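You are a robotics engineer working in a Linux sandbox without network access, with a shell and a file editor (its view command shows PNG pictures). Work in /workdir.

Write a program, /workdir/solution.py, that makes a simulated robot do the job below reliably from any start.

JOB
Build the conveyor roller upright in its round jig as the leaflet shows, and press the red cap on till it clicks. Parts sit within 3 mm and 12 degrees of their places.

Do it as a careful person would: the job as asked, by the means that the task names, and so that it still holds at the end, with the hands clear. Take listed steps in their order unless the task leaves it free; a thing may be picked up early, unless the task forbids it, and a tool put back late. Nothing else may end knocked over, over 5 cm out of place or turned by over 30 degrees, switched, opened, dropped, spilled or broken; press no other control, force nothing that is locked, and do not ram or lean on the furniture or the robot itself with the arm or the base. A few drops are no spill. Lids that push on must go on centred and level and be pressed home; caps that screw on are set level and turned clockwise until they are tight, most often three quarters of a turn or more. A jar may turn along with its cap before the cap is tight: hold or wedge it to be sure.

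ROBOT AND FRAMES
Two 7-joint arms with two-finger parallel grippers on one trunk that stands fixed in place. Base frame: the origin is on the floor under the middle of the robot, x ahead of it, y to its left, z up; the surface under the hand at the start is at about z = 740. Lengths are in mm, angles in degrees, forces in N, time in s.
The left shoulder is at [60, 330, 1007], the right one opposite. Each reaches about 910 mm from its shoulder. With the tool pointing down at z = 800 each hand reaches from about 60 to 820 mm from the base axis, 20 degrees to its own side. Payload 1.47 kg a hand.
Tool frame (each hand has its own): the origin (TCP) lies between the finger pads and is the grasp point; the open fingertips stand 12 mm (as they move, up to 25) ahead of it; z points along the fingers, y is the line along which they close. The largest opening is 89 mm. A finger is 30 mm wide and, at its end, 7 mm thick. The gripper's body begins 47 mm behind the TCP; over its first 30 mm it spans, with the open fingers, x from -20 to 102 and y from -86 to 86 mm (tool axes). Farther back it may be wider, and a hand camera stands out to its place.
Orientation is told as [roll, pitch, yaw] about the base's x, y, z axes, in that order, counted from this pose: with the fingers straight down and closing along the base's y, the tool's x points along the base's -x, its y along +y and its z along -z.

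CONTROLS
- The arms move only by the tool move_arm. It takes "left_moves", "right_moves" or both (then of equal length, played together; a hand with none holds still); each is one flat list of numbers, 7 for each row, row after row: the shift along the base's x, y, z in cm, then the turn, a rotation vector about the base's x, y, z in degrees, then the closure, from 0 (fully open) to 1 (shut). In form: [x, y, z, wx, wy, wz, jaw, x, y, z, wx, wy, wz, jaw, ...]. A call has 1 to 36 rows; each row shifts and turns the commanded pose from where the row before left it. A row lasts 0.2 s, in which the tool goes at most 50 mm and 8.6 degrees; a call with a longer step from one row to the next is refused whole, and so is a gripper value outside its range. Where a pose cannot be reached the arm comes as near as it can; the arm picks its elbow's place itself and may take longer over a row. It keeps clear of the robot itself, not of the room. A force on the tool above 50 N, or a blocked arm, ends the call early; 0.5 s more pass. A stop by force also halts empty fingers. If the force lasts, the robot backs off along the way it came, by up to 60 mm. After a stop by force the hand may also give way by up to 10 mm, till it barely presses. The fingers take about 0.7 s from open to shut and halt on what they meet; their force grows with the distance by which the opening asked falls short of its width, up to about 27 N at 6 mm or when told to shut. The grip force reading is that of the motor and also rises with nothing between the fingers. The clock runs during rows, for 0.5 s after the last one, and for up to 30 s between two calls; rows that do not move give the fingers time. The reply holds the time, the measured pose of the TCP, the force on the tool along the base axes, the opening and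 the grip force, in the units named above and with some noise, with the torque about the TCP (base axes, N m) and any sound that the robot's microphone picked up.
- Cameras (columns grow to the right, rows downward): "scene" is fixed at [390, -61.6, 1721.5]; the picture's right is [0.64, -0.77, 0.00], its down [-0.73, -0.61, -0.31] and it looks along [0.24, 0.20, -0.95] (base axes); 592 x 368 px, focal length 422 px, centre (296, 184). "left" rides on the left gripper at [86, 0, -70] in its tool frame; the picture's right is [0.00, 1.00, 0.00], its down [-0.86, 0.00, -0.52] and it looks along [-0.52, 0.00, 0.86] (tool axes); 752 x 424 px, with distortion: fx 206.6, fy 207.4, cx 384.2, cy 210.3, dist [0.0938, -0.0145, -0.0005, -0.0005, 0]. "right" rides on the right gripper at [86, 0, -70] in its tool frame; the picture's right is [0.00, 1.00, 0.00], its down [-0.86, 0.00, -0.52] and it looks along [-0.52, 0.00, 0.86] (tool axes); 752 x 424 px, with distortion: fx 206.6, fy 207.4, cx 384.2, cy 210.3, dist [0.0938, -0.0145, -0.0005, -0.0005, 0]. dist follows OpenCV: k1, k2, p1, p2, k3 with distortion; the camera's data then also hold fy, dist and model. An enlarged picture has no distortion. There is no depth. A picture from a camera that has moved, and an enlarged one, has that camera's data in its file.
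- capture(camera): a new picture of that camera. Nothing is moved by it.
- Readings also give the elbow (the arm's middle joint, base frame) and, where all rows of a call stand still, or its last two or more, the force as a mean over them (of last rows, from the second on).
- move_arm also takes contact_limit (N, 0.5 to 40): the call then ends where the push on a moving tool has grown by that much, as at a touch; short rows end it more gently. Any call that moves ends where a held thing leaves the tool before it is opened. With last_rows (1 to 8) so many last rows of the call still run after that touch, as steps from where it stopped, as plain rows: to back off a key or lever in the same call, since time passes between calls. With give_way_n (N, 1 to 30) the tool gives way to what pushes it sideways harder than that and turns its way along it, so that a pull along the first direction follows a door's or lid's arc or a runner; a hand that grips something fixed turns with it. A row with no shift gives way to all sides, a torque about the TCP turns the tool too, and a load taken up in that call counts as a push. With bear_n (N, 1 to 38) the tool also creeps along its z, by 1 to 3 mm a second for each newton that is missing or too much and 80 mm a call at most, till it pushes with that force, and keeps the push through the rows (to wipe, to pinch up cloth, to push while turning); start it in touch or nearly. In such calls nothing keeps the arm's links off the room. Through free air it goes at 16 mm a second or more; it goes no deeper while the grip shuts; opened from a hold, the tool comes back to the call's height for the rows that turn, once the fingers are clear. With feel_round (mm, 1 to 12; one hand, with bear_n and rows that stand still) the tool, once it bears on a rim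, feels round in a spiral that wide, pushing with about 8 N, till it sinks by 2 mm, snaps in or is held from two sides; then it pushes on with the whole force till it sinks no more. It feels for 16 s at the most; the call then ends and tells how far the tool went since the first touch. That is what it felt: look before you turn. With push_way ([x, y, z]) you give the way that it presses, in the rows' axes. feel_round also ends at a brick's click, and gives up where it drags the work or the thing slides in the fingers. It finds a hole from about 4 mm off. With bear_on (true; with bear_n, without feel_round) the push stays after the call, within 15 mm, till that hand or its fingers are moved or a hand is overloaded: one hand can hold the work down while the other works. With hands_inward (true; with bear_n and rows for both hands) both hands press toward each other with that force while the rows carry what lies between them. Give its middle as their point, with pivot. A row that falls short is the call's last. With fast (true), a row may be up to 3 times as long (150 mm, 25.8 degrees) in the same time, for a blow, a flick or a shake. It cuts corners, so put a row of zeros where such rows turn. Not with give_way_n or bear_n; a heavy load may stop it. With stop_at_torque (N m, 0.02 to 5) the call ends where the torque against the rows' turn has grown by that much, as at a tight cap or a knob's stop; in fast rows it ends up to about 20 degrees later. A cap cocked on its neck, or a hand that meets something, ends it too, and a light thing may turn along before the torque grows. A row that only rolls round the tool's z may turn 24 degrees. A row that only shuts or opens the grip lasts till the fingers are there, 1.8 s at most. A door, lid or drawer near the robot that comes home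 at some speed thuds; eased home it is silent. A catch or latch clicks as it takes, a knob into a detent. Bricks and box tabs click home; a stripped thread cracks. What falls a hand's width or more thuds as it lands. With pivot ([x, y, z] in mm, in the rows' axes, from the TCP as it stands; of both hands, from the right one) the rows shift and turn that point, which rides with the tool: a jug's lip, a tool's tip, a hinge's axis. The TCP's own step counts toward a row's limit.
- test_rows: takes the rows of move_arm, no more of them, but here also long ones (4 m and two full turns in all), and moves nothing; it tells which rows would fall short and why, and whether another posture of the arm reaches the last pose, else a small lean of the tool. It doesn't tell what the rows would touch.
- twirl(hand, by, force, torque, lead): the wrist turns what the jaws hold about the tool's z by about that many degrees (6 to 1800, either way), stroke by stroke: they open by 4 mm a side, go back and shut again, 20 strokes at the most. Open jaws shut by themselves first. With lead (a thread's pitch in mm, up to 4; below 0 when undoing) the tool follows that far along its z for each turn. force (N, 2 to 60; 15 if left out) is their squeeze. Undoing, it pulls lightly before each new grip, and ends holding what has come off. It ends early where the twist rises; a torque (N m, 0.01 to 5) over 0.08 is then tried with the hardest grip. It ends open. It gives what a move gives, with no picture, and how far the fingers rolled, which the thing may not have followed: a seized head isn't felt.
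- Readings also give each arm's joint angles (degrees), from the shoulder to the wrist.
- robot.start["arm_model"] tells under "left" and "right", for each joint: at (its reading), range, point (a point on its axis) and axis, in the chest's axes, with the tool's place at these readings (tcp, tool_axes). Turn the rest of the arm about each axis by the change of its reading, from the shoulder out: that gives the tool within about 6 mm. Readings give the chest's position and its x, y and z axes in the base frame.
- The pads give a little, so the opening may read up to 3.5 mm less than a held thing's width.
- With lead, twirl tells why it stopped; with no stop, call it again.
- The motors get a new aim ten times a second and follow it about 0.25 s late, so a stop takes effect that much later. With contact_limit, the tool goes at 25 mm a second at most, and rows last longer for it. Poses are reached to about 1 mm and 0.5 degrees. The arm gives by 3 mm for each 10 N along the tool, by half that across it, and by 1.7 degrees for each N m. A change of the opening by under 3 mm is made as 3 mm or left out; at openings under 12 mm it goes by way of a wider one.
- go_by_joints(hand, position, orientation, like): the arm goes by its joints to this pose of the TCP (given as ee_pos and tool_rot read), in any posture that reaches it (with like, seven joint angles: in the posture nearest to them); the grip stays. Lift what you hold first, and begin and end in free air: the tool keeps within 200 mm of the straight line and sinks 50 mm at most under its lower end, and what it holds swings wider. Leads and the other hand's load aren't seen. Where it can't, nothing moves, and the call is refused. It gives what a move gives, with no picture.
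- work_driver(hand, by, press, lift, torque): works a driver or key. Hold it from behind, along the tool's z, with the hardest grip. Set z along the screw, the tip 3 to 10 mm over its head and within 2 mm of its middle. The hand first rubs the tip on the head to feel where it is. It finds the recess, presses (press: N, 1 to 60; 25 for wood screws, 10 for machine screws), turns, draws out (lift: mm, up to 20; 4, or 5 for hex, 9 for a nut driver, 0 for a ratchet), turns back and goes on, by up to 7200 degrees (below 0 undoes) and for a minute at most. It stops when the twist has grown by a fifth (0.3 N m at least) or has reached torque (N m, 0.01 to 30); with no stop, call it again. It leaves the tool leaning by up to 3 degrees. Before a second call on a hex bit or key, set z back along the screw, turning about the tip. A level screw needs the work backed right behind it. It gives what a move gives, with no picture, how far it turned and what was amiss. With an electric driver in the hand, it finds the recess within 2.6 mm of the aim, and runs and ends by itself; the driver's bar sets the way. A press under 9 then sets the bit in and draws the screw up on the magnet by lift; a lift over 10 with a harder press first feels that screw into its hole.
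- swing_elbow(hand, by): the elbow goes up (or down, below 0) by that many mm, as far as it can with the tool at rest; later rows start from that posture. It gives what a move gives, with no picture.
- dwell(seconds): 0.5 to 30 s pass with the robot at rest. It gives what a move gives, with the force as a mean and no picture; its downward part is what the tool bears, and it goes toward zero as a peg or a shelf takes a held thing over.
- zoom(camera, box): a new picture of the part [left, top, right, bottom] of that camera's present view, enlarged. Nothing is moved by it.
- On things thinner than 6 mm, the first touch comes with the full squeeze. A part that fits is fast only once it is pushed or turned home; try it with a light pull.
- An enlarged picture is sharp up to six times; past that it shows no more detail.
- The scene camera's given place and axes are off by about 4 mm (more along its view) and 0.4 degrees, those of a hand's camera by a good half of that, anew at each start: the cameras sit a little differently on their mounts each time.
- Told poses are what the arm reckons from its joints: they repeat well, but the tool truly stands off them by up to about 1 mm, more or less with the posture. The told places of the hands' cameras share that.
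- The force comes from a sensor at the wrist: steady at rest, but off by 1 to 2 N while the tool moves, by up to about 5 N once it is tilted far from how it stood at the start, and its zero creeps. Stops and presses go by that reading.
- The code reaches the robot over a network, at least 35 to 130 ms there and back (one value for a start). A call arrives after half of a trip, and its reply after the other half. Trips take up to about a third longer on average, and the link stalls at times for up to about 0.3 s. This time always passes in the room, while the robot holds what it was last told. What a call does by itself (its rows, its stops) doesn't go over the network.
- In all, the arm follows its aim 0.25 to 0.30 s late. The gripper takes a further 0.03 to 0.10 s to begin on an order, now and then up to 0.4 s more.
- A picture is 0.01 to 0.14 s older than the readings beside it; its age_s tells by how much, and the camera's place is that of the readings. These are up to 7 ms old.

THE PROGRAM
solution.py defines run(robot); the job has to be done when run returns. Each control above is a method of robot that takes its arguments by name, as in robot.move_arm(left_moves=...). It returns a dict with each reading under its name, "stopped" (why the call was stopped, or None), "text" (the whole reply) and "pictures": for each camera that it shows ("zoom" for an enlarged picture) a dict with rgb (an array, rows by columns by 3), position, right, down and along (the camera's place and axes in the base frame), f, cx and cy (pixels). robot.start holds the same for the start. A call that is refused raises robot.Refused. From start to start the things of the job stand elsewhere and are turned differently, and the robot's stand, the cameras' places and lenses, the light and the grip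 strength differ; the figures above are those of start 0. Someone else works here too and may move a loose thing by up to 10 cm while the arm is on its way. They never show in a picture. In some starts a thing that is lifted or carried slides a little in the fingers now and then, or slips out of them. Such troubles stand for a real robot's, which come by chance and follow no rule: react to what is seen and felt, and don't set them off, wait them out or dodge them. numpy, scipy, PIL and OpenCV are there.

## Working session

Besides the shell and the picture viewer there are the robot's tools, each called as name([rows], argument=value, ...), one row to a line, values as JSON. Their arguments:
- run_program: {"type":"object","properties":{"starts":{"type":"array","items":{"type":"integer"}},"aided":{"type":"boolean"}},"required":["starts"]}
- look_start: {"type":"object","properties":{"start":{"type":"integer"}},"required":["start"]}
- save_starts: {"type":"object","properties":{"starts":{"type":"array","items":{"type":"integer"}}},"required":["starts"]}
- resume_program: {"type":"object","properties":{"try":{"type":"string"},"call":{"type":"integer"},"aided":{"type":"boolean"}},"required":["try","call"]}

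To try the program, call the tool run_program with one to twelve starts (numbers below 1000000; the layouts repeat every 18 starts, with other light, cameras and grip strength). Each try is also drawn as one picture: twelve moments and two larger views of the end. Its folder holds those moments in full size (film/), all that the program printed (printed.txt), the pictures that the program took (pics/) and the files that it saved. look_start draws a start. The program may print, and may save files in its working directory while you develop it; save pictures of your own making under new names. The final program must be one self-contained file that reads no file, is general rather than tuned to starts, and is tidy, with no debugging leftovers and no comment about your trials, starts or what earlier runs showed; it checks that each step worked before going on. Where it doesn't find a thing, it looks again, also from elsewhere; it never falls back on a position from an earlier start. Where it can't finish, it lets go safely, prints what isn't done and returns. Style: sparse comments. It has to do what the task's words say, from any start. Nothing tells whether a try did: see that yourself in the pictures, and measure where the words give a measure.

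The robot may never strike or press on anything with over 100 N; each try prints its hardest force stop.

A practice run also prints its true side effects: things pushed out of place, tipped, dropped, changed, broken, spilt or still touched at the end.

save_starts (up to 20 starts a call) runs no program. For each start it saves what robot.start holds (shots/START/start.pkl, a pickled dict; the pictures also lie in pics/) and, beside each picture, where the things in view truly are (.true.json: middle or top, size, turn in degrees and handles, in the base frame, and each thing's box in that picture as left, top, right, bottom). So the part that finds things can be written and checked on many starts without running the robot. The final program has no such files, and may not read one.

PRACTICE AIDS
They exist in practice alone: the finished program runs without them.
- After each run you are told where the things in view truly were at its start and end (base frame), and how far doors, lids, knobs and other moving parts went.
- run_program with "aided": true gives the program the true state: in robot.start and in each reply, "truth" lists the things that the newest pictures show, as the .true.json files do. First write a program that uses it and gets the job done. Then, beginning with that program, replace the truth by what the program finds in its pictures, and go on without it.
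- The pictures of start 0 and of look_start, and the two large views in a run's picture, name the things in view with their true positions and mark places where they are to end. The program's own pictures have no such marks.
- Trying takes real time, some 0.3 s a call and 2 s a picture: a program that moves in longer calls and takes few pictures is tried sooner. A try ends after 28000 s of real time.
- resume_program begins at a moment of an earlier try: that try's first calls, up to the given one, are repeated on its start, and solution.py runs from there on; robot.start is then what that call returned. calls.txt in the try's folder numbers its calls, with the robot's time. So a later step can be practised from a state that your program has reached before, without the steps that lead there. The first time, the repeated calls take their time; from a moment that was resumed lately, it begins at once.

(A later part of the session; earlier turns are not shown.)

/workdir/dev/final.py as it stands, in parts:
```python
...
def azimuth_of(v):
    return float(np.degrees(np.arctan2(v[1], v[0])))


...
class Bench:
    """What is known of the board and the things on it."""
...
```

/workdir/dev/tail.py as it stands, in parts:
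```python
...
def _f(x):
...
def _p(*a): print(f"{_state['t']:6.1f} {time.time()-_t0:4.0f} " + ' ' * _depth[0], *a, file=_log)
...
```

View /workdir/start0/pics/000_scene.png

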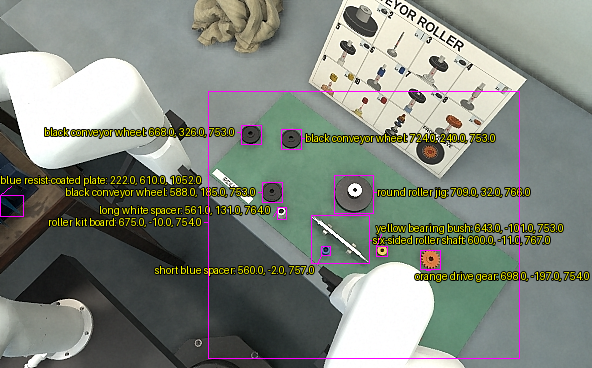

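```bash
cd /workdir && ls runs | tail -30; ls runs/$(ls runs | tail -1) ; ls runs/$(ls runs | tail -1)/pics | head -20; ls dev | tr '\n' ' '
```

```text
043_start35
043_start44
043_start45
043_start46
043_start47
044_start30
044_start35
044_start44
044_start46
045_start46
045_start47
045_start48
046_start1008
046_start1009
046_start1010
046_start1011
046_start1012
046_start1013
046_start1014
046_start1015
046_start1016
047_start1017
047_start1018
047_start1019
047_start1020
047_start1021
047_start1022
047_start1023
047_start1024
047_start1025
calls.txt
film
film.png
pics
printed.txt
solution.py
000_left.json
000_left.png
000_right.json
000_right.png
000_scene.json
000_scene.png
013_zoom.json
013_zoom.png
014_zoom.json
014_zoom.png
020_zoom.json
020_zoom.png
030_zoom.json
030_zoom.png
040_zoom.json
040_zoom.png
049_zoom.json
049_zoom.png
053_zoom.json
053_zoom.png
base.py c1.py e1.py e10.py e11.py e12.py e13.py e2.py e3.py e4.py e5.py e6.py e7.py e8.py e9.py ed.py final.py fits.pkl k1.py k2.py lg.sh lib.py m1.py m2.py mk.sh mkjig.py mkshaft.py mktip.py mont.py mounts.pkl o.png o1.txt o2.txt p1_geom.py p2_arm.py p3_view.py p4_parts.py p5_bench.py p6_job.py rect1.py show.py t1.py t10.py t11.py t12.py t13.py t14.py t15.py t16.py t17.py t18.py t19.py t2.py t20.py t21.py t22.py t23.py t24.py t25.py t26.py t27.py t28.py t3.py t4.py t5.py t6.py t7.py t8.py t9.py t_base.py t_base2.py t_base3.py t_cap.py t_drag.py t_gear.py t_idle.py t_jig.py t_layouts.py t_leaf.py t_pass.py t_plan.py t_prop.py t_prop2.py t_scan.py t_sheet.py t_sing.py t_streak.py t_sw.py t_sw2.py t_sw3.py t_tip.py t_v.py t_wander.py tail.py tailbase.py tailbrush.py taildrop.py tailnear.py tailshaft.py tailx.py verified_041.py verified_047.py vis0.py x1.py 
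```

```bash
cd /workdir && cat dev/t_leaf.py; cat runs/047_start1025/pics/000_scene.json; grep -n "jig" runs/047_start1025/printed.txt | head
```

```text
import sys,json,cv2,numpy as np,glob
out=[]
for r in sys.argv[1:]:
    im=cv2.imread(f'{r}/pics/000_scene.png'); j=json.load(open(f'{r}/pics/000_scene.json'))
    hsv=cv2.cvtColor(im,cv2.COLOR_BGR2HSV)
    P=np.array(j['position']);A=np.array([j['right'],j['down'],j['along']])
    # plane leaning back, seen from the robot
    u,v=np.meshgrid(np.linspace(330,-330,560),np.linspace(1200,760,373))
    pts=np.stack([v,u,np.full_like(u,800)],-1); l=(pts-P)@A.T
    g=(np.array([j['cx'],j['cy']])+j['f']*l[...,:2]/l[...,2:]).astype('f4')
    o=cv2.remap(im,g,None,cv2.INTER_CUBIC); cv2.putText(o,r.split('start')[-1],(5,25),0,.8,(0,255,255),2); out.append(o)
while len(out)%3: out.append(0*out[0])
cv2.imwrite('/tmp/leaf.png',np.vstack([np.hstack(out[i:i+3]) for i in range(0,len(out),3)]))
{"position": [436.3, -257.0, 1778.8], "right": [0.9325, -0.3612, 0.0], "down": [-0.3474, -0.8968, -0.2742], "along": [0.099, 0.2557, -0.9617], "f": 347.9, "cx": 296.0, "cy": 184.0, "age_s": 0.043}
```

```bash
cd /workdir && python dev/t_leaf.py runs/046_start10* && cp /tmp/leaf.png /tmp/leafA.png && python dev/t_leaf.py runs/047_start10* && cp /tmp/leaf.png /tmp/leafB.png
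```

```text
(no output)
```

View /tmp/leafA.png

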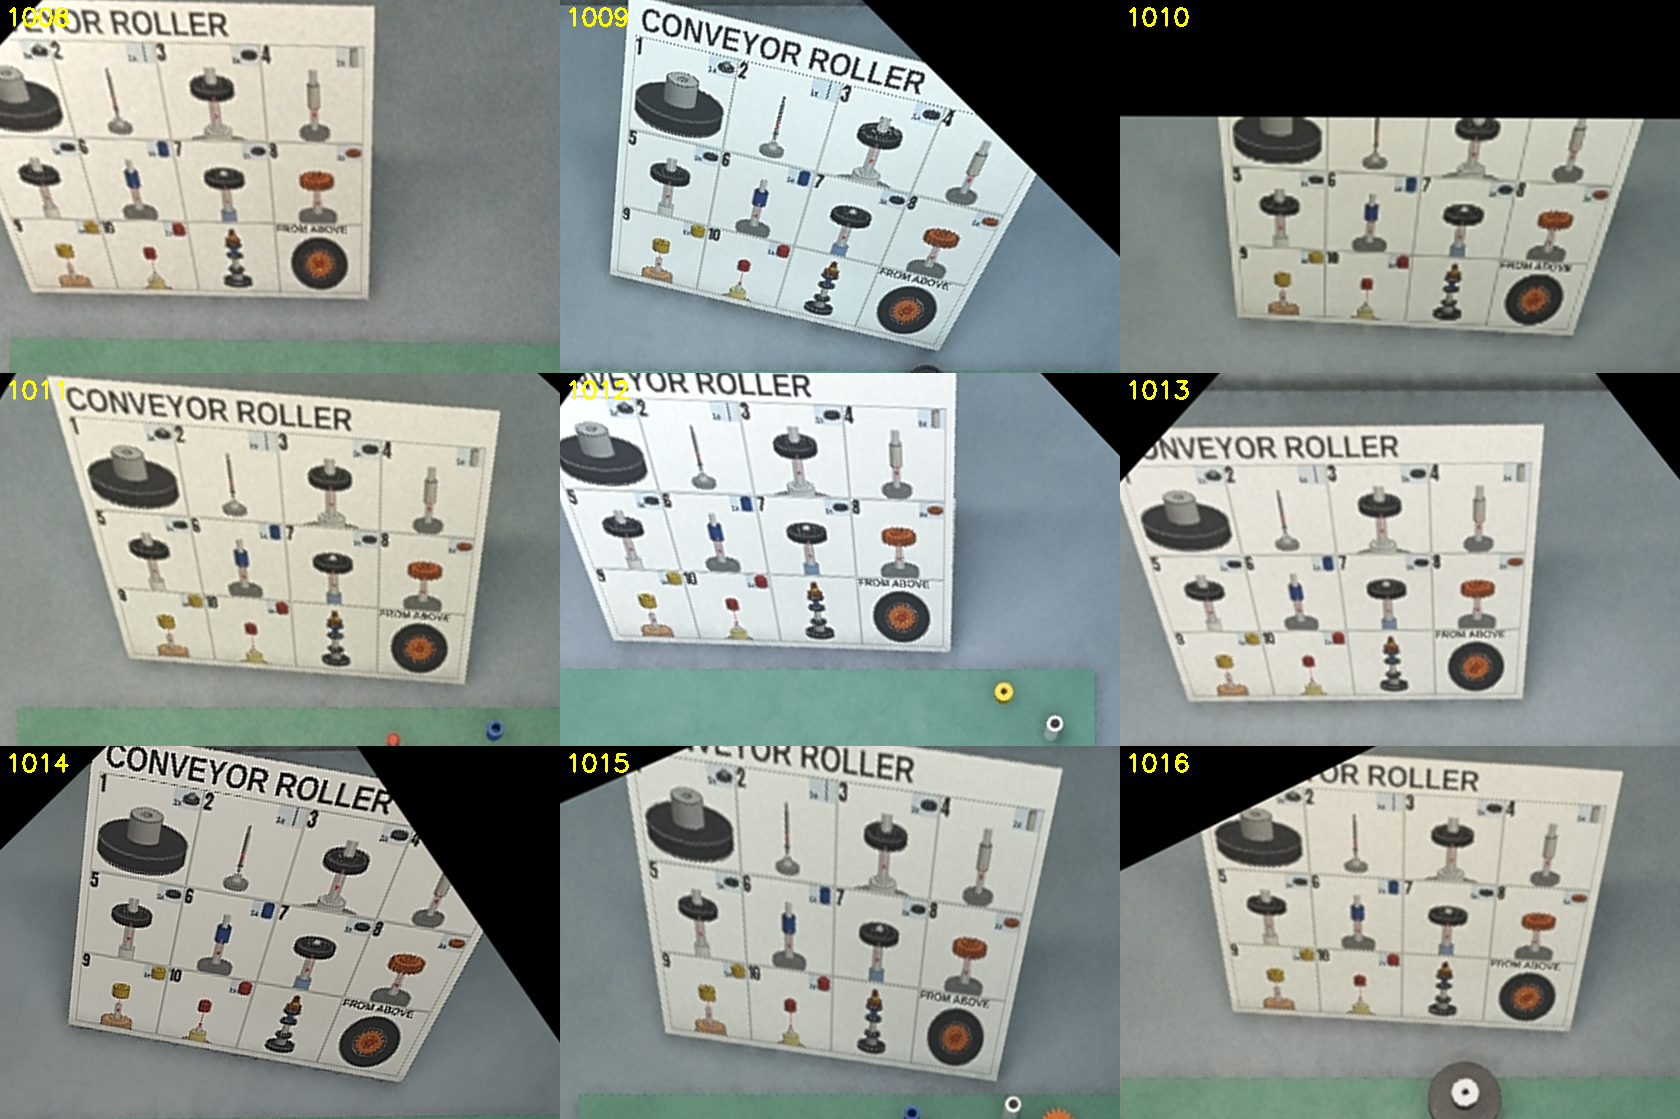

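View /tmp/leafB.png

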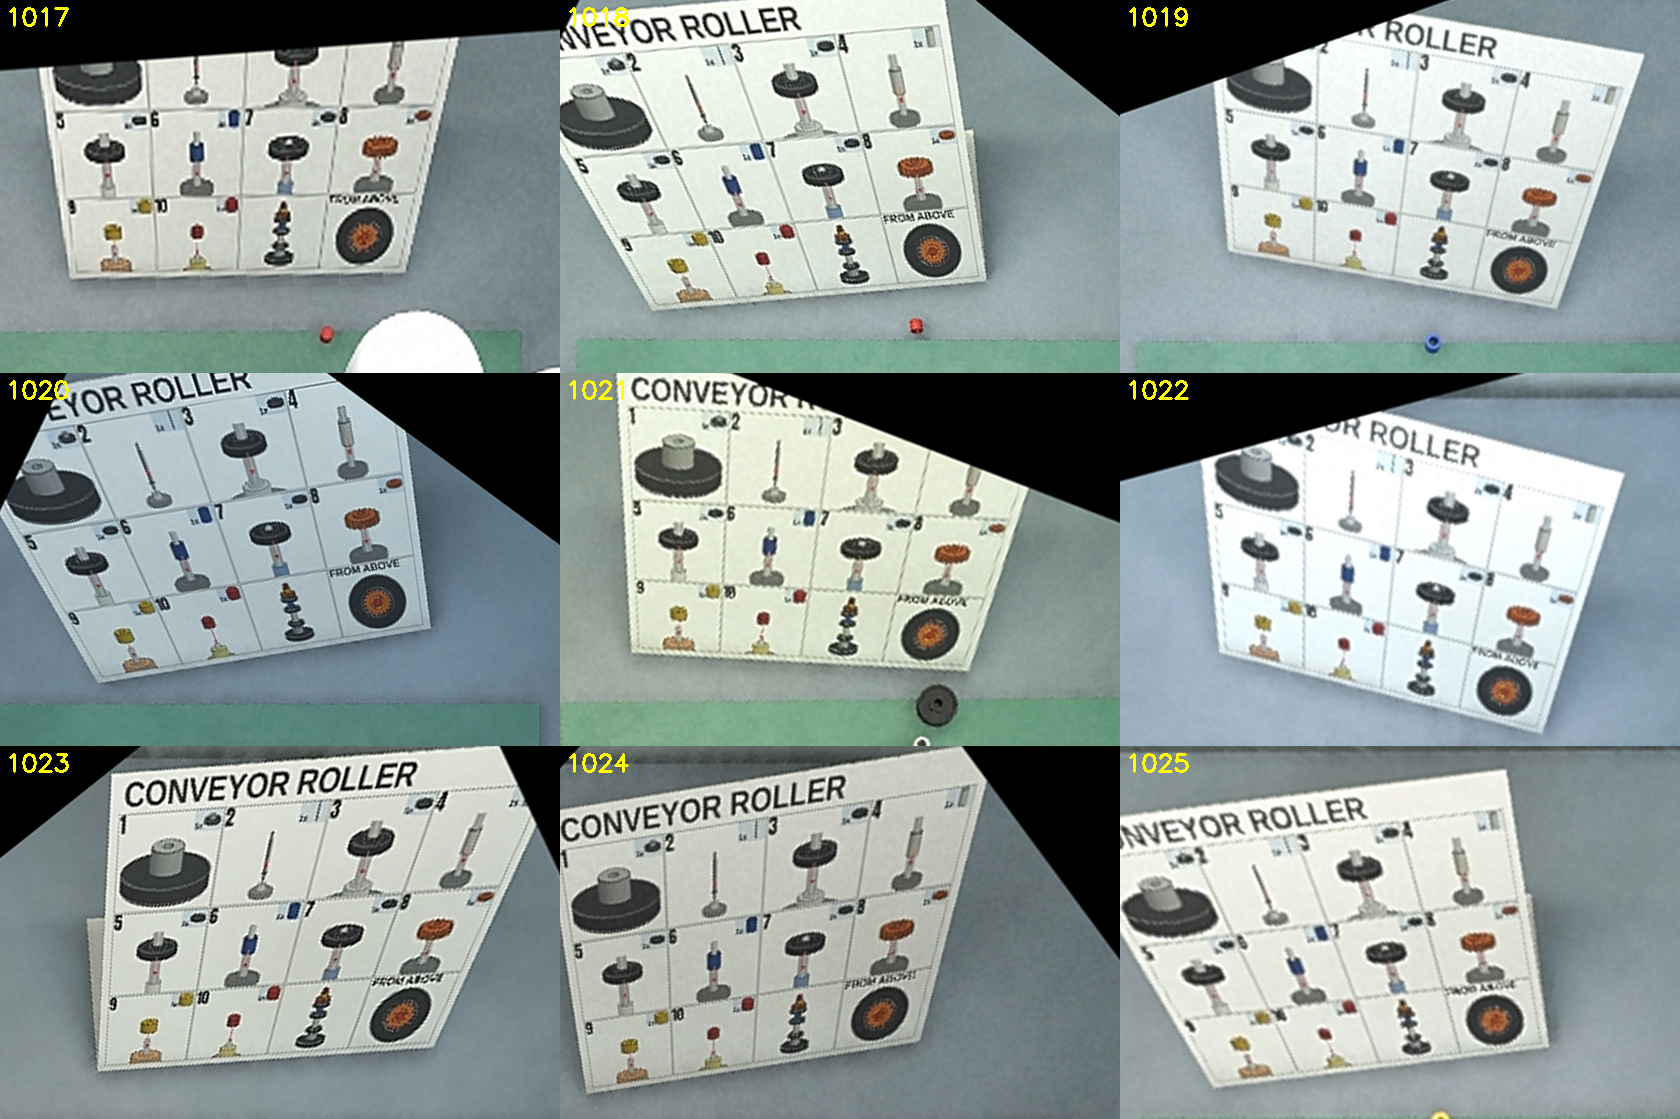

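```bash
cd /workdir && sed -n 520,1110p solution.py | head -370
```

```text
    for view in views:
        edges = shape.outline((view.position - pose.middle) @ pose.rot) @ pose.rot.T
        edges = edges[view.shows(edges[:, 0] + pose.middle)]
        if len(edges):
            points = edges[:, 0] @ spins + (pose.middle + changes[:, :3])[:, None]
            way = view.project(edges[:, 0] + pose.middle + 0.1 * edges[:, 1]) - view.project(edges[:, 0] + pose.middle)
            angle = 2 * np.arctan2(way[:, 1], way[:, 0])
            found = view.sample(view.edges(blur * view.scale(pose.middle)), points)
            total -= found[..., 0] @ np.cos(angle) + found[..., 1] @ np.sin(angle)
            count += len(edges)
    return total / max(count, 30)


def rows_of(spread):
    spread = np.diag(spread) if np.ndim(spread) == 1 else np.array(spread)
    return spread[np.any(spread != 0, axis=1)]


def fit(views, shape, guess, spread, blurs=(1.2, 0.6, 0.3, 0.1), trust=0.004):
    """The pose that suits the pictures best. The rows of `spread` are the changes to be reckoned with."""
    spread = rows_of(spread)
    random = np.random.default_rng(0)
    mean, scatter = np.zeros(len(spread)), np.eye(len(spread))
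    pose = guess
    for blur in blurs:
        scatter = 1.5 * scatter + 0.003 * np.eye(len(spread))
        for _ in range(5):
            steps = random.multivariate_normal(0 * mean, scatter, 70 * len(spread))
            merit = matches(views, shape, pose, steps @ spread, blur) - trust * ((mean + steps) ** 2).sum(1)
            best = steps[np.argsort(-merit)[:8 * len(spread)]]
            mean, scatter = mean + best.mean(0), 0.7 * best.T @ best / len(best) + 0.15 * scatter
            pose = pose.changed(best.mean(0) @ spread)
    pose.match = match_of(views, shape, pose)
    return pose


def fit_closely(views, shape, guess, spread):
    """Like fit, for a good guess, from which edges near by must not draw the shape away."""
    spread = rows_of(spread)
    steps = np.random.default_rng(0).normal(size=(500 * len(spread), len(spread)))
    merit = matches(views, shape, guess, steps @ spread, 0.25) - 0.004 * (steps ** 2).sum(1)
    start = guess.changed(steps[merit.argmax()] @ spread)
    return best_of(fit(views, shape, start, spread / 3, blurs=(0.2, 0.1)), fit(views, shape, guess, spread))


def best_of(*poses):
    return max(poses, key=lambda pose: pose.match)


def match_of(views, shape, pose, blur=0.15):
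    return float(matches(views, shape, pose, np.zeros((1, 6)), blur)[0])


def fit_flats(views, shape, pose):
    """Finds how a six-sided thing is turned, and fits it anew."""
    pose = max((Pose(pose.middle, pose.rot @ turn(UP * angle)) for angle in range(-30, 30, 2)),
               key=lambda turned: match_of(views, shape, turned, 0.25))
    return fit(views, shape, pose, along(pose.rot, [0.3, 0.3, 0.5, 1.5, 1.5, 2]), blurs=(0.25, 0.1))


def along(rot, spread):
    """Shifts along, and turns about, the given axes."""
    return np.diag(spread) @ np.kron(np.eye(2), rot.T)


class Pads:
    """The free edges of the finger pads, in the tool frame."""

    def __init__(self, opening):
        tip, half = tip_reach(opening), opening / 2 + 0.5
        self.edges = np.concatenate([edge for y in (-half, half) for edge in (
            line([-11, y, tip], [11, y, tip], 24), line([-15, y, tip - 4], [-15, y, tip - 32], 24))])

    def outline(self, eye):
        return self.edges


def best_fit(views, shape, guesses, spread, **options):
    return best_of(*(fit(views, shape, guess, spread, **options) for guess in guesses))


# ---------------------------------------------------------------- the parts

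@dataclass(frozen=True)
class Part:
    name: str
    colour: str
    width: float
    height: float
    shape: Shape
    reversible: bool = True
    sure: float = 0.6       # a match that leaves no doubt

    @property
    def six_sided(self):
        return bool(self.shape.hexagons)

    def span(self, held):
        """The width between the fingers for a pose in the tool frame."""
        return self.height if abs(held.axis[1]) > 0.7 else self.width

    def rims(self, pose):
        points = np.concatenate([ring(self.width / 2, h * self.height, 12)[:, 0] for h in np.linspace(-0.5, 0.5, 9)])
        return pose.middle + points @ pose.rot.T


def both_ends(*pairs):
    return tuple((size, side * height) for size, height in pairs for side in (1, -1))


def tube(name, colour, width, height, bore):
    outer, half = width / 2, height / 2
    return Part(name, colour, width, height,
                Shape(((outer, -half, half),), both_ends((outer, half - 0.6), (bore / 2, half)), bore=bore / 2))


WHEEL = Part("black wheel", "black", 50, 14, Shape(
    ((25, -3.5, 3.5), (10.5, -7, 7)), both_ends((25, 4), (21, 5), (20, 3.5), (10.5, 7)), both_ends((10.5, 7)), 5.8),
    sure=0.52)
GEAR = Part("orange gear", "orange", 42, 16, Shape(
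    ((17.5, -5, 5), (10.5, -8, 8)), both_ends((10.5, 8)), both_ends((10.5, 8)), 5.8, teeth=(18, 17.7, 21.6, 5)),
    sure=0.5)
LONG_SPACER = tube("white spacer", "white", 19, 36, 12.2)
SHORT_SPACER = tube("blue spacer", "blue", 19, 22, 12.2)
BUSH = tube("yellow bush", "yellow", 22, 14, 8.5)
CAP = Part("red cap", "red", 16, 14, Shape(
    ((8, -7, 4.5), (5, 4.5, 7)), ((7.8, -6.9), (8, 4.5), (5, 7), (4.2, -7))), reversible=False)
JIG = Part("jig", "grey", 90, 41, Shape(
    ((45, -20.5, -4), (16, -4, 20)), ((45, -20.5), (45.1, -3.5), (44.05, -3.5), (15.55, 20.5), (5.05, 20.5))),
    reversible=False)
JIG_BASE = Shape(JIG.shape.barrels[:1], JIG.shape.rings[:3])
JIG_BOSS = Shape(JIG.shape.barrels[1:], JIG.shape.rings[3:])
SHAFT = Part("shaft", "grey", 11.5, 165, Shape(
    ((4.9, -80.5, -60.5), (9, -60.5, -56.5), (4, 59.5, 80)), ((3, -82.5), (9, -60.5), (9, -56.5), (2.6, 82.5)),
    prism=(10, -56.5, 55.5)), reversible=False, sure=0.42)
SHAFT_FOOT = Shape(SHAFT.shape.barrels[:2], ((4.9, -80.5),) + SHAFT.shape.rings[1:3])
ORDER = (SHAFT, WHEEL, LONG_SPACER, WHEEL, SHORT_SPACER, WHEEL, GEAR, BUSH, CAP)
JIG_BASE_HEIGHT = 18.0
JIG_BOSS_RADIUS = 16.0
COLLAR = 4.0
BOTTOM_PIN = 22.0
TOP_PIN = 27.0
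BOARD_THICKNESS = 6.0
BOARD_COLOUR = np.array([0.42, 0.57, 0.49], np.float32)
HUES = {"red": -3, "orange": 26, "yellow": 54, "blue": 217}


# ---------------------------------------------------------------- finding parts

def greenish(view):
    red, green, blue = cv2.split(cv2.GaussianBlur(view.rgb, (0, 0), 1.0))
    return (green * green > 1.27 * red * blue) & (green > 1.08 * red) & (green > blue) & (green > 35)


def coloured(view, colour):
    """How much each pixel is of a colour, from 0 to 1, judged against the board's green."""
    board = greenish(view)
    if colour == "grey":
        return ~board
    gain = BOARD_COLOUR / np.median(view.rgb[board], 0) if board.mean() > 0.03 else np.float32(1 / 255)
    hue, saturation, value = cv2.split(cv2.cvtColor(cv2.GaussianBlur(view.rgb, (0, 0), 0.7) * gain, cv2.COLOR_RGB2HSV))
    if colour == "black":
        return (value < 0.4) & (saturation < 0.4) & ~(board & (value > 0.25))
    if colour == "white":
        return np.clip((value * (1 - saturation) - 0.48) / 0.25, 0, 1)
    reach = {"red": 17, "orange": 12, "yellow": 16, "blue": 20}[colour]
    return (np.abs(wrap(hue - HUES[colour])) < reach) & (saturation > 0.38) & (value > 0.15)


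def spots(view, part, floor, hidden=None):
    """The pixels where a patch of the part's colour and size stands out most, each with its contrast."""
    scale = view.scale(view.onto(view.size / 2, floor))
    size = max(3, int(15 * scale) | 1)
    mask = coloured(view, part.colour).astype(np.float32)
    if hidden is not None:
        mask[hidden] = 0
    mask = cv2.morphologyEx(mask, cv2.MORPH_CLOSE, cv2.getStructuringElement(cv2.MORPH_ELLIPSE, (size, size)))
    radius = scale * part.width / 2
    inner, outer = (ndimage.gaussian_filter(mask, share * radius) for share in (0.6, 1.3))
    contrast = inner - outer
    peaks = np.argwhere((contrast == ndimage.maximum_filter(contrast, int(2 * radius))) & (contrast > 0.13))
    found = [(float(contrast[row, column]), np.array([column, row], float)) for row, column in peaks]
    return sorted(found, key=lambda spot: -spot[0])


def upright_guesses(view, part, pixel, floor):
    tall = part.height > 1.5 * part.width
    return [Pose(view.onto(pixel, floor + part.height / 2 + rise) - rise * UP)
            for rise in ((0, part.height / 2) if tall else (0,))]


def other_guesses(view, part, pixel, floor):
    """The part propped on an edge, on its side or upside down."""
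    ways = [(18, azimuth) for azimuth in range(0, 360, 90)]
    ways += [(90, azimuth) for azimuth in range(0, 180 if part.reversible else 360, 30)]
    ways += list(product((36, 58), range(0, 360, 45))) if part.six_sided else []
    ways += [] if part.reversible else [(180, 0)]
    rots = [turn(tilt * heading(azimuth + 90)) for tilt, azimuth in ways]
    return [Pose(view.onto(pixel, floor - part.rims(Pose(np.zeros(3), rot))[:, 2].min()), rot) for rot in rots]


def fit_part(views, part, guess, shift=2.5, tilt=7.0):
    spread = along(guess.rot, [shift] * 3 + [tilt, tilt, 6 if part.shape.teeth else 0])
    if abs(guess.axis[2]) < 0.1:
        spread = spread * [1, 1, 0.3, 0.2, 0.2, 1.3]
    pose = fit_closely(views, replace(part.shape, hexagons=()), guess, spread)
    return fit_flats(views, part.shape, pose) if part.six_sided else pose


def flipped(pose):
    return Pose(pose.middle, pose.rot @ turn([180, 0, 0]), pose.match)


def colour_share(view, part, pose):
    """How much of the part's body, as the pose puts it in the picture, has the part's colour."""
    body = Pose(pose.middle, 0.8 * pose.rot)
    return float(view.sample(coloured(view, part.colour).astype(np.float32), part.rims(body)[None]).mean())


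def overlap(view, part, pose, patch):
    """How well the part's silhouette and a patch of pixels cover each other, from 0 to 1."""
    points = np.concatenate([ring(*r)[:, 0] for r in part.shape.rings]) @ pose.rot.T + pose.middle
    hull = cv2.convexHull(np.int32(16 * view.project(points).clip(-9000, 9000)))
    silhouette = cv2.fillConvexPoly(np.zeros(patch.shape, np.uint8), hull, 1, shift=4) > 0
    return (silhouette & patch).sum() / max((silhouette | patch).sum(), 1)


def patch_at(view, part, pixel, floor):
    """The pixels of a smooth, plainly coloured part."""
    if part.colour not in HUES or part.shape.teeth:
        return None
    rows, columns = np.indices(view.rgb.shape[:2])
    near = np.hypot(columns - pixel[0], rows - pixel[1]) < 1.2 * part.width * view.scale(view.onto(pixel, floor))
    points = cv2.findNonZero(np.uint8(ndimage.binary_opening(coloured(view, part.colour) & near, iterations=2)))
    return None if points is None else cv2.fillConvexPoly(np.zeros(near.shape, np.uint8), cv2.convexHull(points), 1) > 0


def recognise(view, part, places):
    """The part's pose at one of the places (pixel, floor), the first that leaves no doubt or else the likeliest."""
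    best, top = None, -1.0
    rounds = [(upright_guesses,), (other_guesses,)] if part.reversible else [(upright_guesses, other_guesses)]
    for kinds, (pixel, floor) in product(rounds, places):
        patch = patch_at(view, part, pixel, floor)
        for guess in (guess for guesses in kinds for guess in guesses(view, part, pixel, floor)):
            pose = fit_part([view], part, guess)
            merit = pose.match - (0 if patch is None else 3 * np.clip(0.96 - overlap(view, part, pose, patch), 0, 0.15))
            if merit > top:
                best, top = pose, merit
        if top > part.sure:
            break
    return best if best and best.match > 0.65 * part.sure else None


def streaks(view, floor, count):
    """The middle and direction of the thin streaks that differ most from the board."""
    board = greenish(view)
    if board.mean() < 0.03:
        return []
    z, pitch = floor + 14, 2.0
    middle = view.onto(view.size / 2, z)
    steps = np.arange(-200, 201) * pitch
    points = middle + np.stack([*np.meshgrid(steps, steps, indexing="ij"), np.zeros((len(steps),) * 2)], -1)
    unlike = np.linalg.norm(view.rgb / np.median(view.rgb[board], 0) - 1, axis=2).clip(0, 0.5).astype(np.float32)
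    flat = view.sample(np.maximum(unlike, np.float32(0.5) * ~board), points)
    flat[~view.shows(points)] = 0.5
    offsets = np.stack(np.meshgrid(*[np.arange(-42, 43) * pitch] * 2, indexing="ij"), -1)
    found = []
    for azimuth in range(0, 180, 5):
        ahead, aside = offsets @ heading(azimuth)[:2], offsets @ heading(azimuth + 90)[:2]
        strips = [np.float32((np.abs(ahead) < 78) & (np.abs(aside - at) < 3.5)) for at in (0, -14, 14)]
        streak, left, right = (cv2.filter2D(flat, -1, strip / strip.sum()) for strip in strips)
        contrast = streak - np.maximum(left, right)
        peak = np.unravel_index(contrast.argmax(), contrast.shape)
        found.append((contrast[peak], azimuth, points[peak]))
    guesses = []
    for contrast, azimuth, point in sorted(found, key=lambda f: -f[0]):
        if contrast > 0.05 and all(length(other - point) > 50 for other, _ in guesses):
            guesses.append((point, azimuth))
    return guesses[:count]


def lying(azimuth, slope=0.0):
    return turn(slope * heading(azimuth - 90)) @ np.column_stack([UP, heading(azimuth - 90), heading(azimuth)])


def fit_lying_shaft(views, guess):
    """The shaft's pose at the height and slope of the guess."""
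    spread = along(guess.rot, [0, 2, 4, 1.5, 0, 0])
    in_line = fit(views, SHAFT.shape, guess, spread, blurs=(2, 1.2, 0.6, 0.3))
    shifted = sorted((Pose(in_line.at(shift), in_line.rot) for shift in range(-42, 43, 2)),
                     key=lambda pose: -match_of(views, SHAFT.shape, pose, 0.8))
    rough = best_of(in_line, best_fit(views, SHAFT.shape, shifted[:4:3], spread, blurs=(1.2, 0.6, 0.3)))
    return fit_closely(views, SHAFT.shape, rough, along(rough.rot, [0.3, 1.5, 1.5, 0.5, 0.1, 2]))


def right_way_round(views, poses):
    """That pose of the shaft with which its collar and pins suit the pictures best."""
    return max(poses, key=lambda pose: pose.match + match_of(views, replace(SHAFT.shape, prism=()), pose, 0.3))


def find_lying_shaft(view, floor, count):
    return [right_way_round([view], [fit_lying_shaft([view], Pose(point, lying(azimuth + way))) for way in (0, 180)])
            for point, azimuth in streaks(view, floor, count)]


def fit_propped_shaft(views, view, level, floor):
    """The shaft's pose with one end raised, along the line that a level pose has in one of the pictures."""
    guesses = []
    for shift, rise, way in product(range(-160, 1, 5), range(15, 91, 15), (1, -1)):
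        low = view.onto(view.project(level.at(shift * way)), floor + 6)
        axis = unit(view.onto(view.project(level.at((shift + 150) * way)), floor + 6 + rise) - low)
        guesses += [Pose(low + axis * SHAFT.height / 2, lying(azimuth_of(a), 90 - tilt_of(a))) for a in (axis, -axis)]
    guesses = [guess for guess in guesses if all(other.shows(SHAFT.rims(guess)).mean() > 0.6 for other in views)]
    guesses.sort(key=lambda guess: -match_of(views, SHAFT.shape, guess, 1.2))
    fits = [fit(views, SHAFT.shape, guess, [2] * 6) for guess in guesses[:10:3]]
    return right_way_round(views, fits + [fit(views, SHAFT.shape, flipped(pose), [1] * 6) for pose in fits] + [level])


def triangulate_shaft(above, near, pose, floor):
    """The shaft's pose from two pictures: it may lie in its cradle, on the board or across something."""
    views, pixel = [above, near], above.project(pose.middle)

    def guesses(rests):
        return [Pose(above.onto(pixel, floor + height), lying(azimuth, -slope))
                for height, slope in rests for azimuth in azimuth_of(pose.axis) + np.array([0, 180])]

    level = right_way_round(views, [fit_lying_shaft(views, guess) for guess in guesses([(21, 0), (7, 2)])])
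    rests = [(height, slope) for height in range(9, 54, 2) for slope in range(-34, 35, 2) if height > 4 + abs(slope)]
    others = sorted(guesses(rests), key=lambda guess: -match_of(views, SHAFT.shape, guess, 0.8))[:12:4]
    propped = best_fit(views, SHAFT.shape, others, [1.5, 1.5, 1.5, 1, 1, 1], blurs=(0.7, 0.3, 0.1))
    return propped if propped.match > level.match + 0.12 else level


def fit_held(view, part, expected):
    """The pose of a part between the fingers, in which it may have slid down or swivelled."""
    _, rot, opening = view.hand
    if part is SHAFT:
        across = unit(np.cross(rot[:, 1], expected.axis))
        square = np.column_stack([across, np.cross(expected.axis, across), expected.axis])
        expected = replace(expected, rot=square @ turn(UP * (30 if opening < 10.6 else 0)))
    spin = [0, 0, 0, *expected.axis * (part.six_sided or part is SHAFT)]
    sliding = np.r_[along(rot, [0.7, 0.2, 0.7, 0, 0, 0]), [[0, 0, 2.5, 0, 0, 0], spin]]
    swivelling = np.r_[along(rot, [1, 0.2, 1, 0, 1 if part is SHAFT else 4, 0]), [[0, 0, 1.5, 0, 0, 0], spin]]
    slid = best_of(*(fit_closely([view], part.shape, expected.changed(np.r_[-sunk * UP, 0, 0, 0]), sliding)
                     for sunk in ((0, 7, 14) if part.height > 20 else (0, 5))))
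    poses = [fit_closely([view], part.shape, slid, swivelling)]
    if max(slid.match, poses[0].match) < min(part.sure, expected.match - 0.08):
        swivels = [slid.changed(np.r_[0, 0, 0, pitch * rot[:, 1]]) for pitch in (-30, -18, -7, 7, 18, 30)]
        poses += [fit_closely([view], part.shape, guess, 2 * swivelling) if part is SHAFT
                  else fit_part([view], part, guess) for guess in swivels]
    swivelled = best_of(*poses)
    return swivelled if swivelled.match > slid.match + (0.01 if part is SHAFT else 0.07) else slid


def shaft_top(free):
    """The shape of as much of the standing shaft as sticks out, with heights counted from its tip."""
    pin, rings = ((4, -min(free, 23), -2.5),), ((2.6, 0), (4, -2.5))
    if free < TOP_PIN + 5:
        return Shape(pin, rings)
    return Shape(pin, rings, ((10, -TOP_PIN),), prism=(10, -min(free, 55), -TOP_PIN))


# ---------------------------------------------------------------- the bench

class Bench:
    """What is known of the board and the things on it."""

    def __init__(self):
        self.top = 746.0
        self.low = self.high = None
```

```bash
cd /workdir && sed -n 890,1110p solution.py; cat runs/046_start1013/printed.txt runs/046_start1014/printed.txt; cat dev/mk.sh dev/tail.py dev/t_gear.py
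```

```text
        self.jig = self.tip = None
        self.posts = []
        self.loose = []
        self.mistaken = []
        self.bumps = []
        self.built = []

    @property
    def middle(self):
        return np.r_[(self.low + self.high) / 2, self.top]

    @property
    def boss(self):
        return self.jig.at(JIG.height / 2)

    @property
    def seat(self):
        """The height at which the next part comes to rest."""
        return self.boss[2] + COLLAR + sum(part.height for part in self.built[1:])

    def set_top(self, z):
        for pose in [self.jig, self.tip] + [pose for _, pose in self.loose]:
            if pose:
                pose.middle = pose.middle + (z - self.top) * UP
        self.top = z

    def place_jig(self, jig):
        if self.tip:
            self.tip = Pose(self.tip.middle + jig.middle - self.jig.middle, self.tip.rot)
        self.jig = jig

    def off_board(self, points):
        return np.maximum(self.low - points[..., :2], points[..., :2] - self.high).max(-1)

    def floor(self, points):
        return self.top - BOARD_THICKNESS * (self.off_board(points) > 2.5)

    def on_base(self, place):
        return JIG_BOSS_RADIUS < length((place - self.boss)[:2]) < JIG.width / 2

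    def support(self, place):
        """The height of what a loose part rests on."""
        return self.top + JIG_BASE_HEIGHT if self.on_base(place) else self.floor(place)

    def footings(self, view, part, pixels):
        """Each pixel with the heights at which a part that is seen there may rest. A long one may overhang the base."""
        base = self.top + JIG_BASE_HEIGHT
        near_jig = (base, self.top) if max(part.width, part.height) > 30 else (base,)
        return [(pixel, floor) for pixel in pixels
                for floor in (near_jig if self.on_base(view.onto(pixel, base + 8)) else (self.top,))]

    def on_shaft(self, z):
        foot = self.boss - BOTTOM_PIN / 2 * UP
        return foot + (self.tip.middle - foot) * (z - foot[2]) / (self.tip.middle[2] - foot[2])

    def columns(self, without=None, built=None):
        """All obstacles as upright columns: x, y, radius and top."""
        built = self.built if built is None else built
        boss = self.boss
        columns = [[*boss[:2], JIG.width / 2, self.top + JIG_BASE_HEIGHT], [*boss[:2], JIG_BOSS_RADIUS, boss[2]]]
        columns += self.posts
        if built:
            columns.append([*boss[:2], 6, boss[2] + SHAFT.height - BOTTOM_PIN + 2])
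            tops = boss[2] + COLLAR + np.cumsum([part.height for part in built[1:]])
            columns += [[*boss[:2], part.width / 2, top - 2 * part.six_sided] for part, top in zip(built[1:], tops)]
        for part, pose in self.loose:
            if pose is without:
                continue
            if part is SHAFT:
                columns += [[*pose.at(h)[:2], 9, pose.at(h)[2] + 9] for h in range(-80, 81, 10)]
            else:
                across, upright = length(pose.axis[:2]), abs(pose.axis[2])
                columns.append([*pose.middle[:2], np.hypot(part.width, across * part.height) / 2,
                                pose.middle[2] + (upright * part.height + across * part.width) / 2])
        return np.array(columns)

    def find_board(self, views):
        points = []
        for view in views:
            labels, count = ndimage.label(ndimage.binary_opening(greenish(view), iterations=3))
            if count:
                pixels = np.argwhere(labels == 1 + np.bincount(labels.ravel())[1:].argmax())[::5, ::-1]
                points.append(view.onto(pixels.astype(float), self.top)[:, :2])
        if not points:
            raise Setback("the board is not in sight")
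        self.low, self.high = np.percentile(np.concatenate(points), [0.05, 99.95], axis=0)
        if np.prod(self.high - self.low) < 1e5:
            raise Setback("too little of the board is in sight")

    def find_jig(self, views):
        found = []
        for view, colour in product(views, ("grey", "black")):
            places = [(contrast, view.onto(pixel, self.top + 15) + 5.5 * UP)
                      for contrast, pixel in spots(view, replace(JIG, colour=colour), self.top)]
            for contrast, place in [spot for spot in places if self.off_board(spot[1]) < 25][:4]:
                pose = fit([view], JIG_BASE, Pose(place), [5, 5, 0, 0, 0, 0], blurs=(3, 1.5, 0.7, 0.3))
                if pose.match > 0.28 and self.off_board(pose.middle) < 30:
                    found.append((pose.match + contrast, pose))
        return max(found, key=lambda f: f[0], default=(0, None))[1]

    def find_standing_shaft(self, view):
        middle = self.boss + (SHAFT.height / 2 - BOTTOM_PIN) * UP
        turned = [Pose(middle, turn(UP * angle)) for angle in range(0, 60, 15)]
        swings = [[*np.cross(np.radians(axis), 70 * UP), *axis] for axis in np.eye(3)[:2]]
        pose = best_fit([view], SHAFT.shape, turned, swings + [[0, 0, 1, 0, 0, 0], [0, 0, 0, 0, 0, 6]])
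        found = pose.match > 0.28
        self.tip = Pose(pose.at(SHAFT.height / 2), turn(UP * azimuth_of(pose.rot[:, 0]))) if found else None
        return pose if found else None

    def find_on_shaft(self, view, part):
        shape = replace(part.shape, hexagons=())
        places = [Pose(self.on_shaft(z + part.height / 2), self.tip.rot)
                  for z in np.arange(self.seat, self.tip.middle[2] + 2)]
        guesses = sorted(places, key=lambda pose: -match_of([view], shape, pose, 1.0))[:9:4] + places[:1]
        spread = [0.7, 0.7, 1.2, 1, 1, 6 if shape.teeth else 0]
        pose = best_of(*(fit_closely([view], shape, guess, spread) for guess in guesses))
        astray = length(pose.middle - self.on_shaft(pose.middle[2]))
        if pose.match < 0.55 * part.sure or astray > 5 or pose.at(-part.height / 2)[2] < self.seat - 4:
            return None
        return pose if pose.match / part.sure + 2 * colour_share(view, part, pose) > 1.05 else None

    def stuck(self, part, pose):
        return part is not SHAFT and pose.at(-part.height / 2)[2] > self.seat + 7

    def at_rest(self, view, part, pose, within):
        """The pose, set level and onto the board or table if it is nearly so."""
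        if part.reversible and pose.axis[2] < 0:
            pose = flipped(pose)
        if part is SHAFT or propped(part, pose):
            return pose
        standing = abs(pose.axis[2]) > 0.7
        z = self.support(pose.middle) + (part.height if standing else part.width) / 2
        if abs(pose.middle[2] - z) > within:
            return pose
        level = turn_between(pose.axis, unit(pose.axis * ([0, 0, 1] if standing else [1, 1, 0]))) @ pose.rot
        guess = Pose(view.onto(view.project(pose.middle), z), level)
        return Pose(fit([view], part.shape, guess, [0.5, 0.5, 0, 0, 0, 0], blurs=(0.3, 0.1)).middle, level, pose.match)

    def stack_mask(self, view, with_base):
        """The pixels that show the jig, what stands in it, or the shaft's cradle."""
        mask = np.zeros(view.rgb.shape[:2], np.uint8)
        posts = len(self.posts)
        columns = self.columns()[:2 + posts + len(self.built)]
        bottoms = [self.top, columns[0, 3]] + [self.top] * posts + [self.boss[2]] * len(self.built)
        for (x, y, radius, top), bottom in list(zip(columns, bottoms))[0 if with_base else 1:]:
            points = np.concatenate([ring(radius + 2, z, 24)[:, 0] for z in (bottom, top)]) + [x, y, 0]
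            cv2.fillConvexPoly(mask, cv2.convexHull(view.project(points).clip(-9000, 9000).astype(np.int32)), 1)
        return mask > 0

    def candidates(self, view, part):
        """The pixels at which a loose part of this kind may be, each with its contrast."""
        hidden = None if part.colour in HUES else self.stack_mask(view, part.colour == "black")
        found = []
        for contrast, pixel in spots(view, part, self.top, hidden)[:30]:
            place = view.onto(pixel, self.top + 7)
            if part.colour in HUES or (place[0] > self.low[0] - 45 and view.shows(place[None])[0]):
                found.append((contrast * np.interp(self.off_board(place), [10, 35], [1, 0.4]), pixel))
        return sorted(found, key=lambda spot: -spot[0])[:12]

    def shaft_sightings(self, views):
        level = [(view, pose) for view in views for pose in find_lying_shaft(view, self.top, 3) if pose.match > 0.1]
        poses = [pose for _, pose in level]
        if all(pose.match < 0.3 or self.doubts(SHAFT, pose) for pose in poses):
            poses += [fit_propped_shaft(views, view, pose, self.top) for view, pose in level]
        return [(pose.match - 0.05 * (abs(pose.axis[2]) > 0.1), pose) for pose in poses if pose.match > 0.15]

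    def sightings(self, views, part):
        if part is SHAFT:
            return self.shaft_sightings(views)
        found, shape = [], replace(part.shape, hexagons=())
        for view in views:
            for contrast, pixel in self.candidates(view, part):
                pose = best_fit([view], shape, upright_guesses(view, part, pixel, self.top), [3, 3, 1, 3, 3, 0])
                if part.colour in HUES or pose.match + contrast > 0.55:
                    found.append((pose.match + contrast, pose))
        return found

    def take_stock(self, views):
        """Lists the loose parts anew, the likeliest sightings of each kind."""
        wanted, first = ORDER[len(self.built):], not self.loose and not self.built
        self.loose = []
        for part in dict.fromkeys(wanted):
            sightings = [(merit * 0.5 ** self.doubts(part, pose), pose) for merit, pose in self.sightings(views, part)]
            distinct = []
            for _, pose in sorted(sightings, key=lambda sighting: -sighting[0]):
                if all(length((pose.middle - other.middle)[:2]) > 30 for other in distinct):
                    distinct.append(pose)
            self.loose += [(part, pose) for pose in distinct[:wanted.count(part)]]
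            if first:
                self.mistaken += [(part, pose.middle) for pose in distinct[wanted.count(part):]]

    def doubts(self, part, pose):
        """How many reasons there are to distrust a sighting. The board's edge and label look much like the shaft."""
        along_edge = part is SHAFT and all(self.off_board(pose.at(h)) > -30 for h in (-60, 60))
        return (sum(kind is part and length((at - pose.middle)[:2]) < 20 for kind, at in self.mistaken)
                + 2 * along_edge + (self.off_board(pose.middle) > 35))

    def barred(self, pos, rot):
        """Whether the fingers have met something on their way down to about this pose."""
        return any(length((pos - at)[:2]) < 9 and abs(rot[:, 1] @ closing) > 0.95 for at, closing in self.bumps)

    def count_in(self, part):
        self.built.append(part)
        alike = sorted((pose for kind, pose in self.loose if kind is part), key=lambda pose: -pose.match)
        for pose in alike[ORDER[len(self.built):].count(part):]:
            self.update(pose)

    def update(self, old, part=None, new=None):
        self.loose = [entry for entry in self.loose if entry[1] is not old] + ([(part, new)] if new else [])

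    def free_places(self):
        """Places on the board with room round them, the roomiest and most central first."""
        places = np.array([[x, y, self.top] for x in np.arange(self.low[0] + 45, self.high[0] - 40, 25)
                           for y in np.arange(self.low[1] + 60, self.high[1] - 55, 25)])
        columns = self.columns()
        room = (np.linalg.norm(places[:, None, :2] - columns[:, :2], axis=2) - columns[:, 2]).min(1)
        merit = np.minimum(room, 75) - 0.08 * np.linalg.norm(places - self.middle + [50, 0, 0], axis=1)
        return [places[k] for k in np.argsort(-merit) if room[k] > 38]


# ---------------------------------------------------------------- planning
Setback: the orange gear is not in its place.
Setback: the orange gear is not where it was seen.
Setback: the white spacer is not in its place.
cd /workdir/dev; cat p[0-9]*.py > final.py; cat final.py ${1:-tail.py} > ../solution.py; python3 -m pyflakes final.py 2>/dev/null; python3 -c "exec(open('../solution.py').read().replace(\"open('log.txt'\",\"open('/dev/null'\"))"


# ================= development logging
import pickle, time, traceback
_log = open('log.txt', 'w', buffering=1); _views = []; _depth = [0]; _t0 = time.time(); _state = {'t': 0, 'truth': {}}
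def _f(x):
    if isinstance(x, Pose): return f"Pose({np.round(x.middle,1).tolist()} tilt {tilt_of(x.axis):.1f}@{azimuth_of(x.axis):.0f} spin {azimuth_of(x.rot[:,0])%60:.1f} m {x.match:.2f})"
    if isinstance(x, Part): return x.name
    if isinstance(x, Arm): return x.side
    if isinstance(x, View): return f"view{x.n}"
    if isinstance(x, Reach): return f"Reach({x.arm.side} {np.round(x.pos).tolist()} az {azimuth_of(np.cross(x.rot[:,1],UP))+180:.0f} lean {np.degrees(np.arctan2(x.rot[2,0],-x.rot[2,2])):.0f} cost {x.cost:.0f})"
    if isinstance(x, np.ndarray): return 'R' if x.ndim > 1 else str(np.round(x, 1).tolist())
    if isinstance(x, (list, tuple)): return '[' + ', '.join(map(_f, x)) + ']'
    if isinstance(x, float): return f"{x:.1f}"
    return str(x)
def _p(*a): print(f"{_state['t']:6.1f} {time.time()-_t0:4.0f} " + ' ' * _depth[0], *a, file=_log)
def _wrap(cls, name, after=None, enter=True):
    fn = getattr(cls, name)
    def w(self, *a, **k):
        if enter: _p(name, *map(_f, a))
        _depth[0] += 1
        try: r = fn(self, *a, **k)
        except Exception as e:
            _depth[0] -= 1
            if not getattr(e, 'told', 0): _p(name, '!!', repr(e)[:150], '' if isinstance(e, Setback) else 'BUG ' + traceback.format_exc())
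            e.told = 1; raise
        _depth[0] -= 1
        if after or r is not None: _p(name, '->', _f(r) if r is not None else '', after(self) if after else '')
        return r
    setattr(cls, name, w)
def _held(j):
    a, p, h = j.load
    return f"held {np.round(h.middle,1).tolist()} lean {np.degrees(np.arctan2(h.axis[0],-h.axis[2])):.1f} roll {np.degrees(h.axis[1]):.1f} m {h.match:.2f} w {a.width}"
for _n in ('pick', 'put_aside', 'stand_shaft', 'thread', 'press_cap', 'add', 'free_hands', 'survey', 'come_over', 'approach', 'take_off', 'make_room', 'shift_aside', 'brush'):
    if hasattr(Job, _n): _wrap(Job, _n)
for _n in ('inspect', 'locate', 'refine', 'way_on', 'sight_hole'): _wrap(Job, _n, enter=False)
_wrap(Job, 'slide_down', lambda j: f"foot {j.foot()[2]:.1f} seat {j.bench.seat:.1f}", False)
_wrap(Job, 'look_in_hand', _held, False)
_wrap(Job, 'measure_jig', lambda j: f' v{len(_views)-1}', False)
_wrap(Job, 'measure_tip', lambda j: _f(j.bench.tip) + f' v{len(_views)-1}', False)
_wrap(Job, 'calibrate', lambda j: _f([a.mount for a in j.arms]), False)
_wrap(Planner, 'plan', enter=False); _wrap(Planner, 'way_down', enter=False)
_wrap(Bench, 'take_stock', lambda b: f"board {_f(b.low)} {_f(b.high)} {b.top:.1f}" + ''.join(f"\n\t\t{p.name} {_f(q)}" for p, q in b.loose), False)
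_pass = Planner.passable
def _pass2(self, part, held, waypoints, way):
    r = _pass(self, part, held, waypoints, way); arm = way.arm
    if not r and len(waypoints) == 3: _p('   NOPASS', arm.side, _f(arm.joints), _f(arm.aim), _f(turn_of(arm.aim_rot)), _f(waypoints[-1][0]), _f(turn_of(waypoints[-1][1])), _f(way.pos))
    return r
Planner.passable = _pass2
_look = Arm.look
def _look2(self, *a):
    v = _look(self, *a); v.n = len(_views)
    _views.append(dict(rgb=v.rgb.astype('u1'), position=v.position, right=v.axes[0], down=v.axes[1], along=v.axes[2], f=v.focal,
                       cx=v.middle[0] + .5, cy=v.middle[1] + .5, hand=v.hand, t=_state['t'], truth=_state.get('last')))
    return v
Arm.look = _look2
class _Spy:
    def __init__(self, robot): self._r = robot; self._n = 0
    def __getattr__(self, name):
        fn = getattr(self._r, name)
        if name in ('start', 'Refused'): return fn
        def call(**k):
            try: r = fn(**k)
            except self._r.Refused as e: _p('   refused', name, str(e)[:60], np.round(k.get('position', [])), np.round(k.get('like', []))); raise
            self._n += 1; _state['t'] = r.get('t', _state['t']); _state['last'] = r.get('truth')
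            side = k.get('hand') or ('left' if 'left_moves' in k else 'right')
            if name != 'zoom' and self._n > 8 and abs(r[side + '_elbow'][1]) > 375: _p('   ELBOW', name, side, r[side + '_elbow'], r[side + '_joint angles'])
            odd = [l for l in r['text'].split('\n') if any(w in l for w in ('sound', 'lean', 'short', 'heard'))]
            if name != 'zoom' and (r['stopped'] and 'as much as was asked' not in r['stopped'] or odd or _state.get('verbose')):
                _p(f'   #{self._n}', side, r[side + '_ee_pos'], 'F', r.get(side + '_mean force', r[side + '_force']), 'w', r[side + '_grip_width'], str(r['stopped'])[:70], *[o[:150] for o in odd])
            return r
        return call
_press = Job.press_cap
def _press2(self, *a):
    _state['verbose'] = True
    try: return _press(self, *a)
    finally: _state['verbose'] = False
Job.press_cap = _press2
_run = run
def run(robot):
    try: _run(_Spy(robot))
    except Exception: _p(traceback.format_exc()); print(traceback.format_exc()[-600:])
    pickle.dump(_views, open('views.pkl', 'wb'))
from lib import *
import json
def P(run,n):
    d=json.load(open(f'/workdir/runs/{run}/pics/{n:03d}_zoom.json')); d['rgb']=cv2.imread(f'/workdir/runs/{run}/pics/{n:03d}_zoom.png')[...,::-1].copy()
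    return View(d)
if __name__=='__main__':
  b=Bench(); b.top=746.; b.jig=Pose(np.array([650.,49.4,766.5])); b.tip=Pose(b.boss+143*UP); b.built=list(ORDER[:6])
  ims=[]
  for n in (330,333,345,348,365,368):
    v=P('046_start1013',n)
    jig=best_of(*(fit_closely([v],JIG_BASE,b.jig,[a,a,0,0,0,0]) for a in (3,.8)))
    v.position=v.position+b.jig.middle-jig.middle
    part=GEAR; shape=replace(part.shape,hexagons=())
    places=[Pose(b.on_shaft(z+part.height/2),b.tip.rot) for z in np.arange(b.seat,b.tip.middle[2]+2)]
    guesses=sorted(places,key=lambda pose:-match_of([v],shape,pose,1.0))[:9:4]+places[:1]
    fits=[fit_closely([v],shape,g,[.7,.7,1.2,1,1,6]) for g in guesses]
    pose=best_of(*fits)
    print(n,'jig',jig.middle-b.jig.middle,round(jig.match,2),[(round(f.middle[2],1),round(f.match,2)) for f in fits],pose.middle,'share',round(colour_share(v,part,pose),2),b.find_on_shaft(v,part) is not None)
    ims.append(draw(v,[(shape,pose)],35))
  cv2.imwrite('o.png',np.vstack([np.hstack(ims[:3]),np.hstack(ims[3:])])[...,::-1])
```

```bash
cd /workdir && cp dev/tail.py dev/tailcheck.py && cat >> dev/tailcheck.py <<'E'
_fos = Bench.find_on_shaft
def _fos2(self, view, part):
    r = _fos(self, view, part)
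    _views[view.n]['check'] = dict(position=view.position, jig=self.jig.middle, tip=self.tip.middle, rot=self.tip.rot, built=len(self.built), top=self.top)
    _p('   CHECK', part.name, f'v{view.n}', 'tip-boss', _f(self.tip.middle - self.boss), f'spin {azimuth_of(self.tip.rot[:,0]):.1f} seat {self.seat:.1f}', _f(r) if r else None)
    return r
Bench.find_on_shaft = _fos2
E
sh dev/mk.sh tailcheck.py; cmp dev/final.py dev/verified_047.py && echo parts-unchanged
```

```text
parts-unchanged
```

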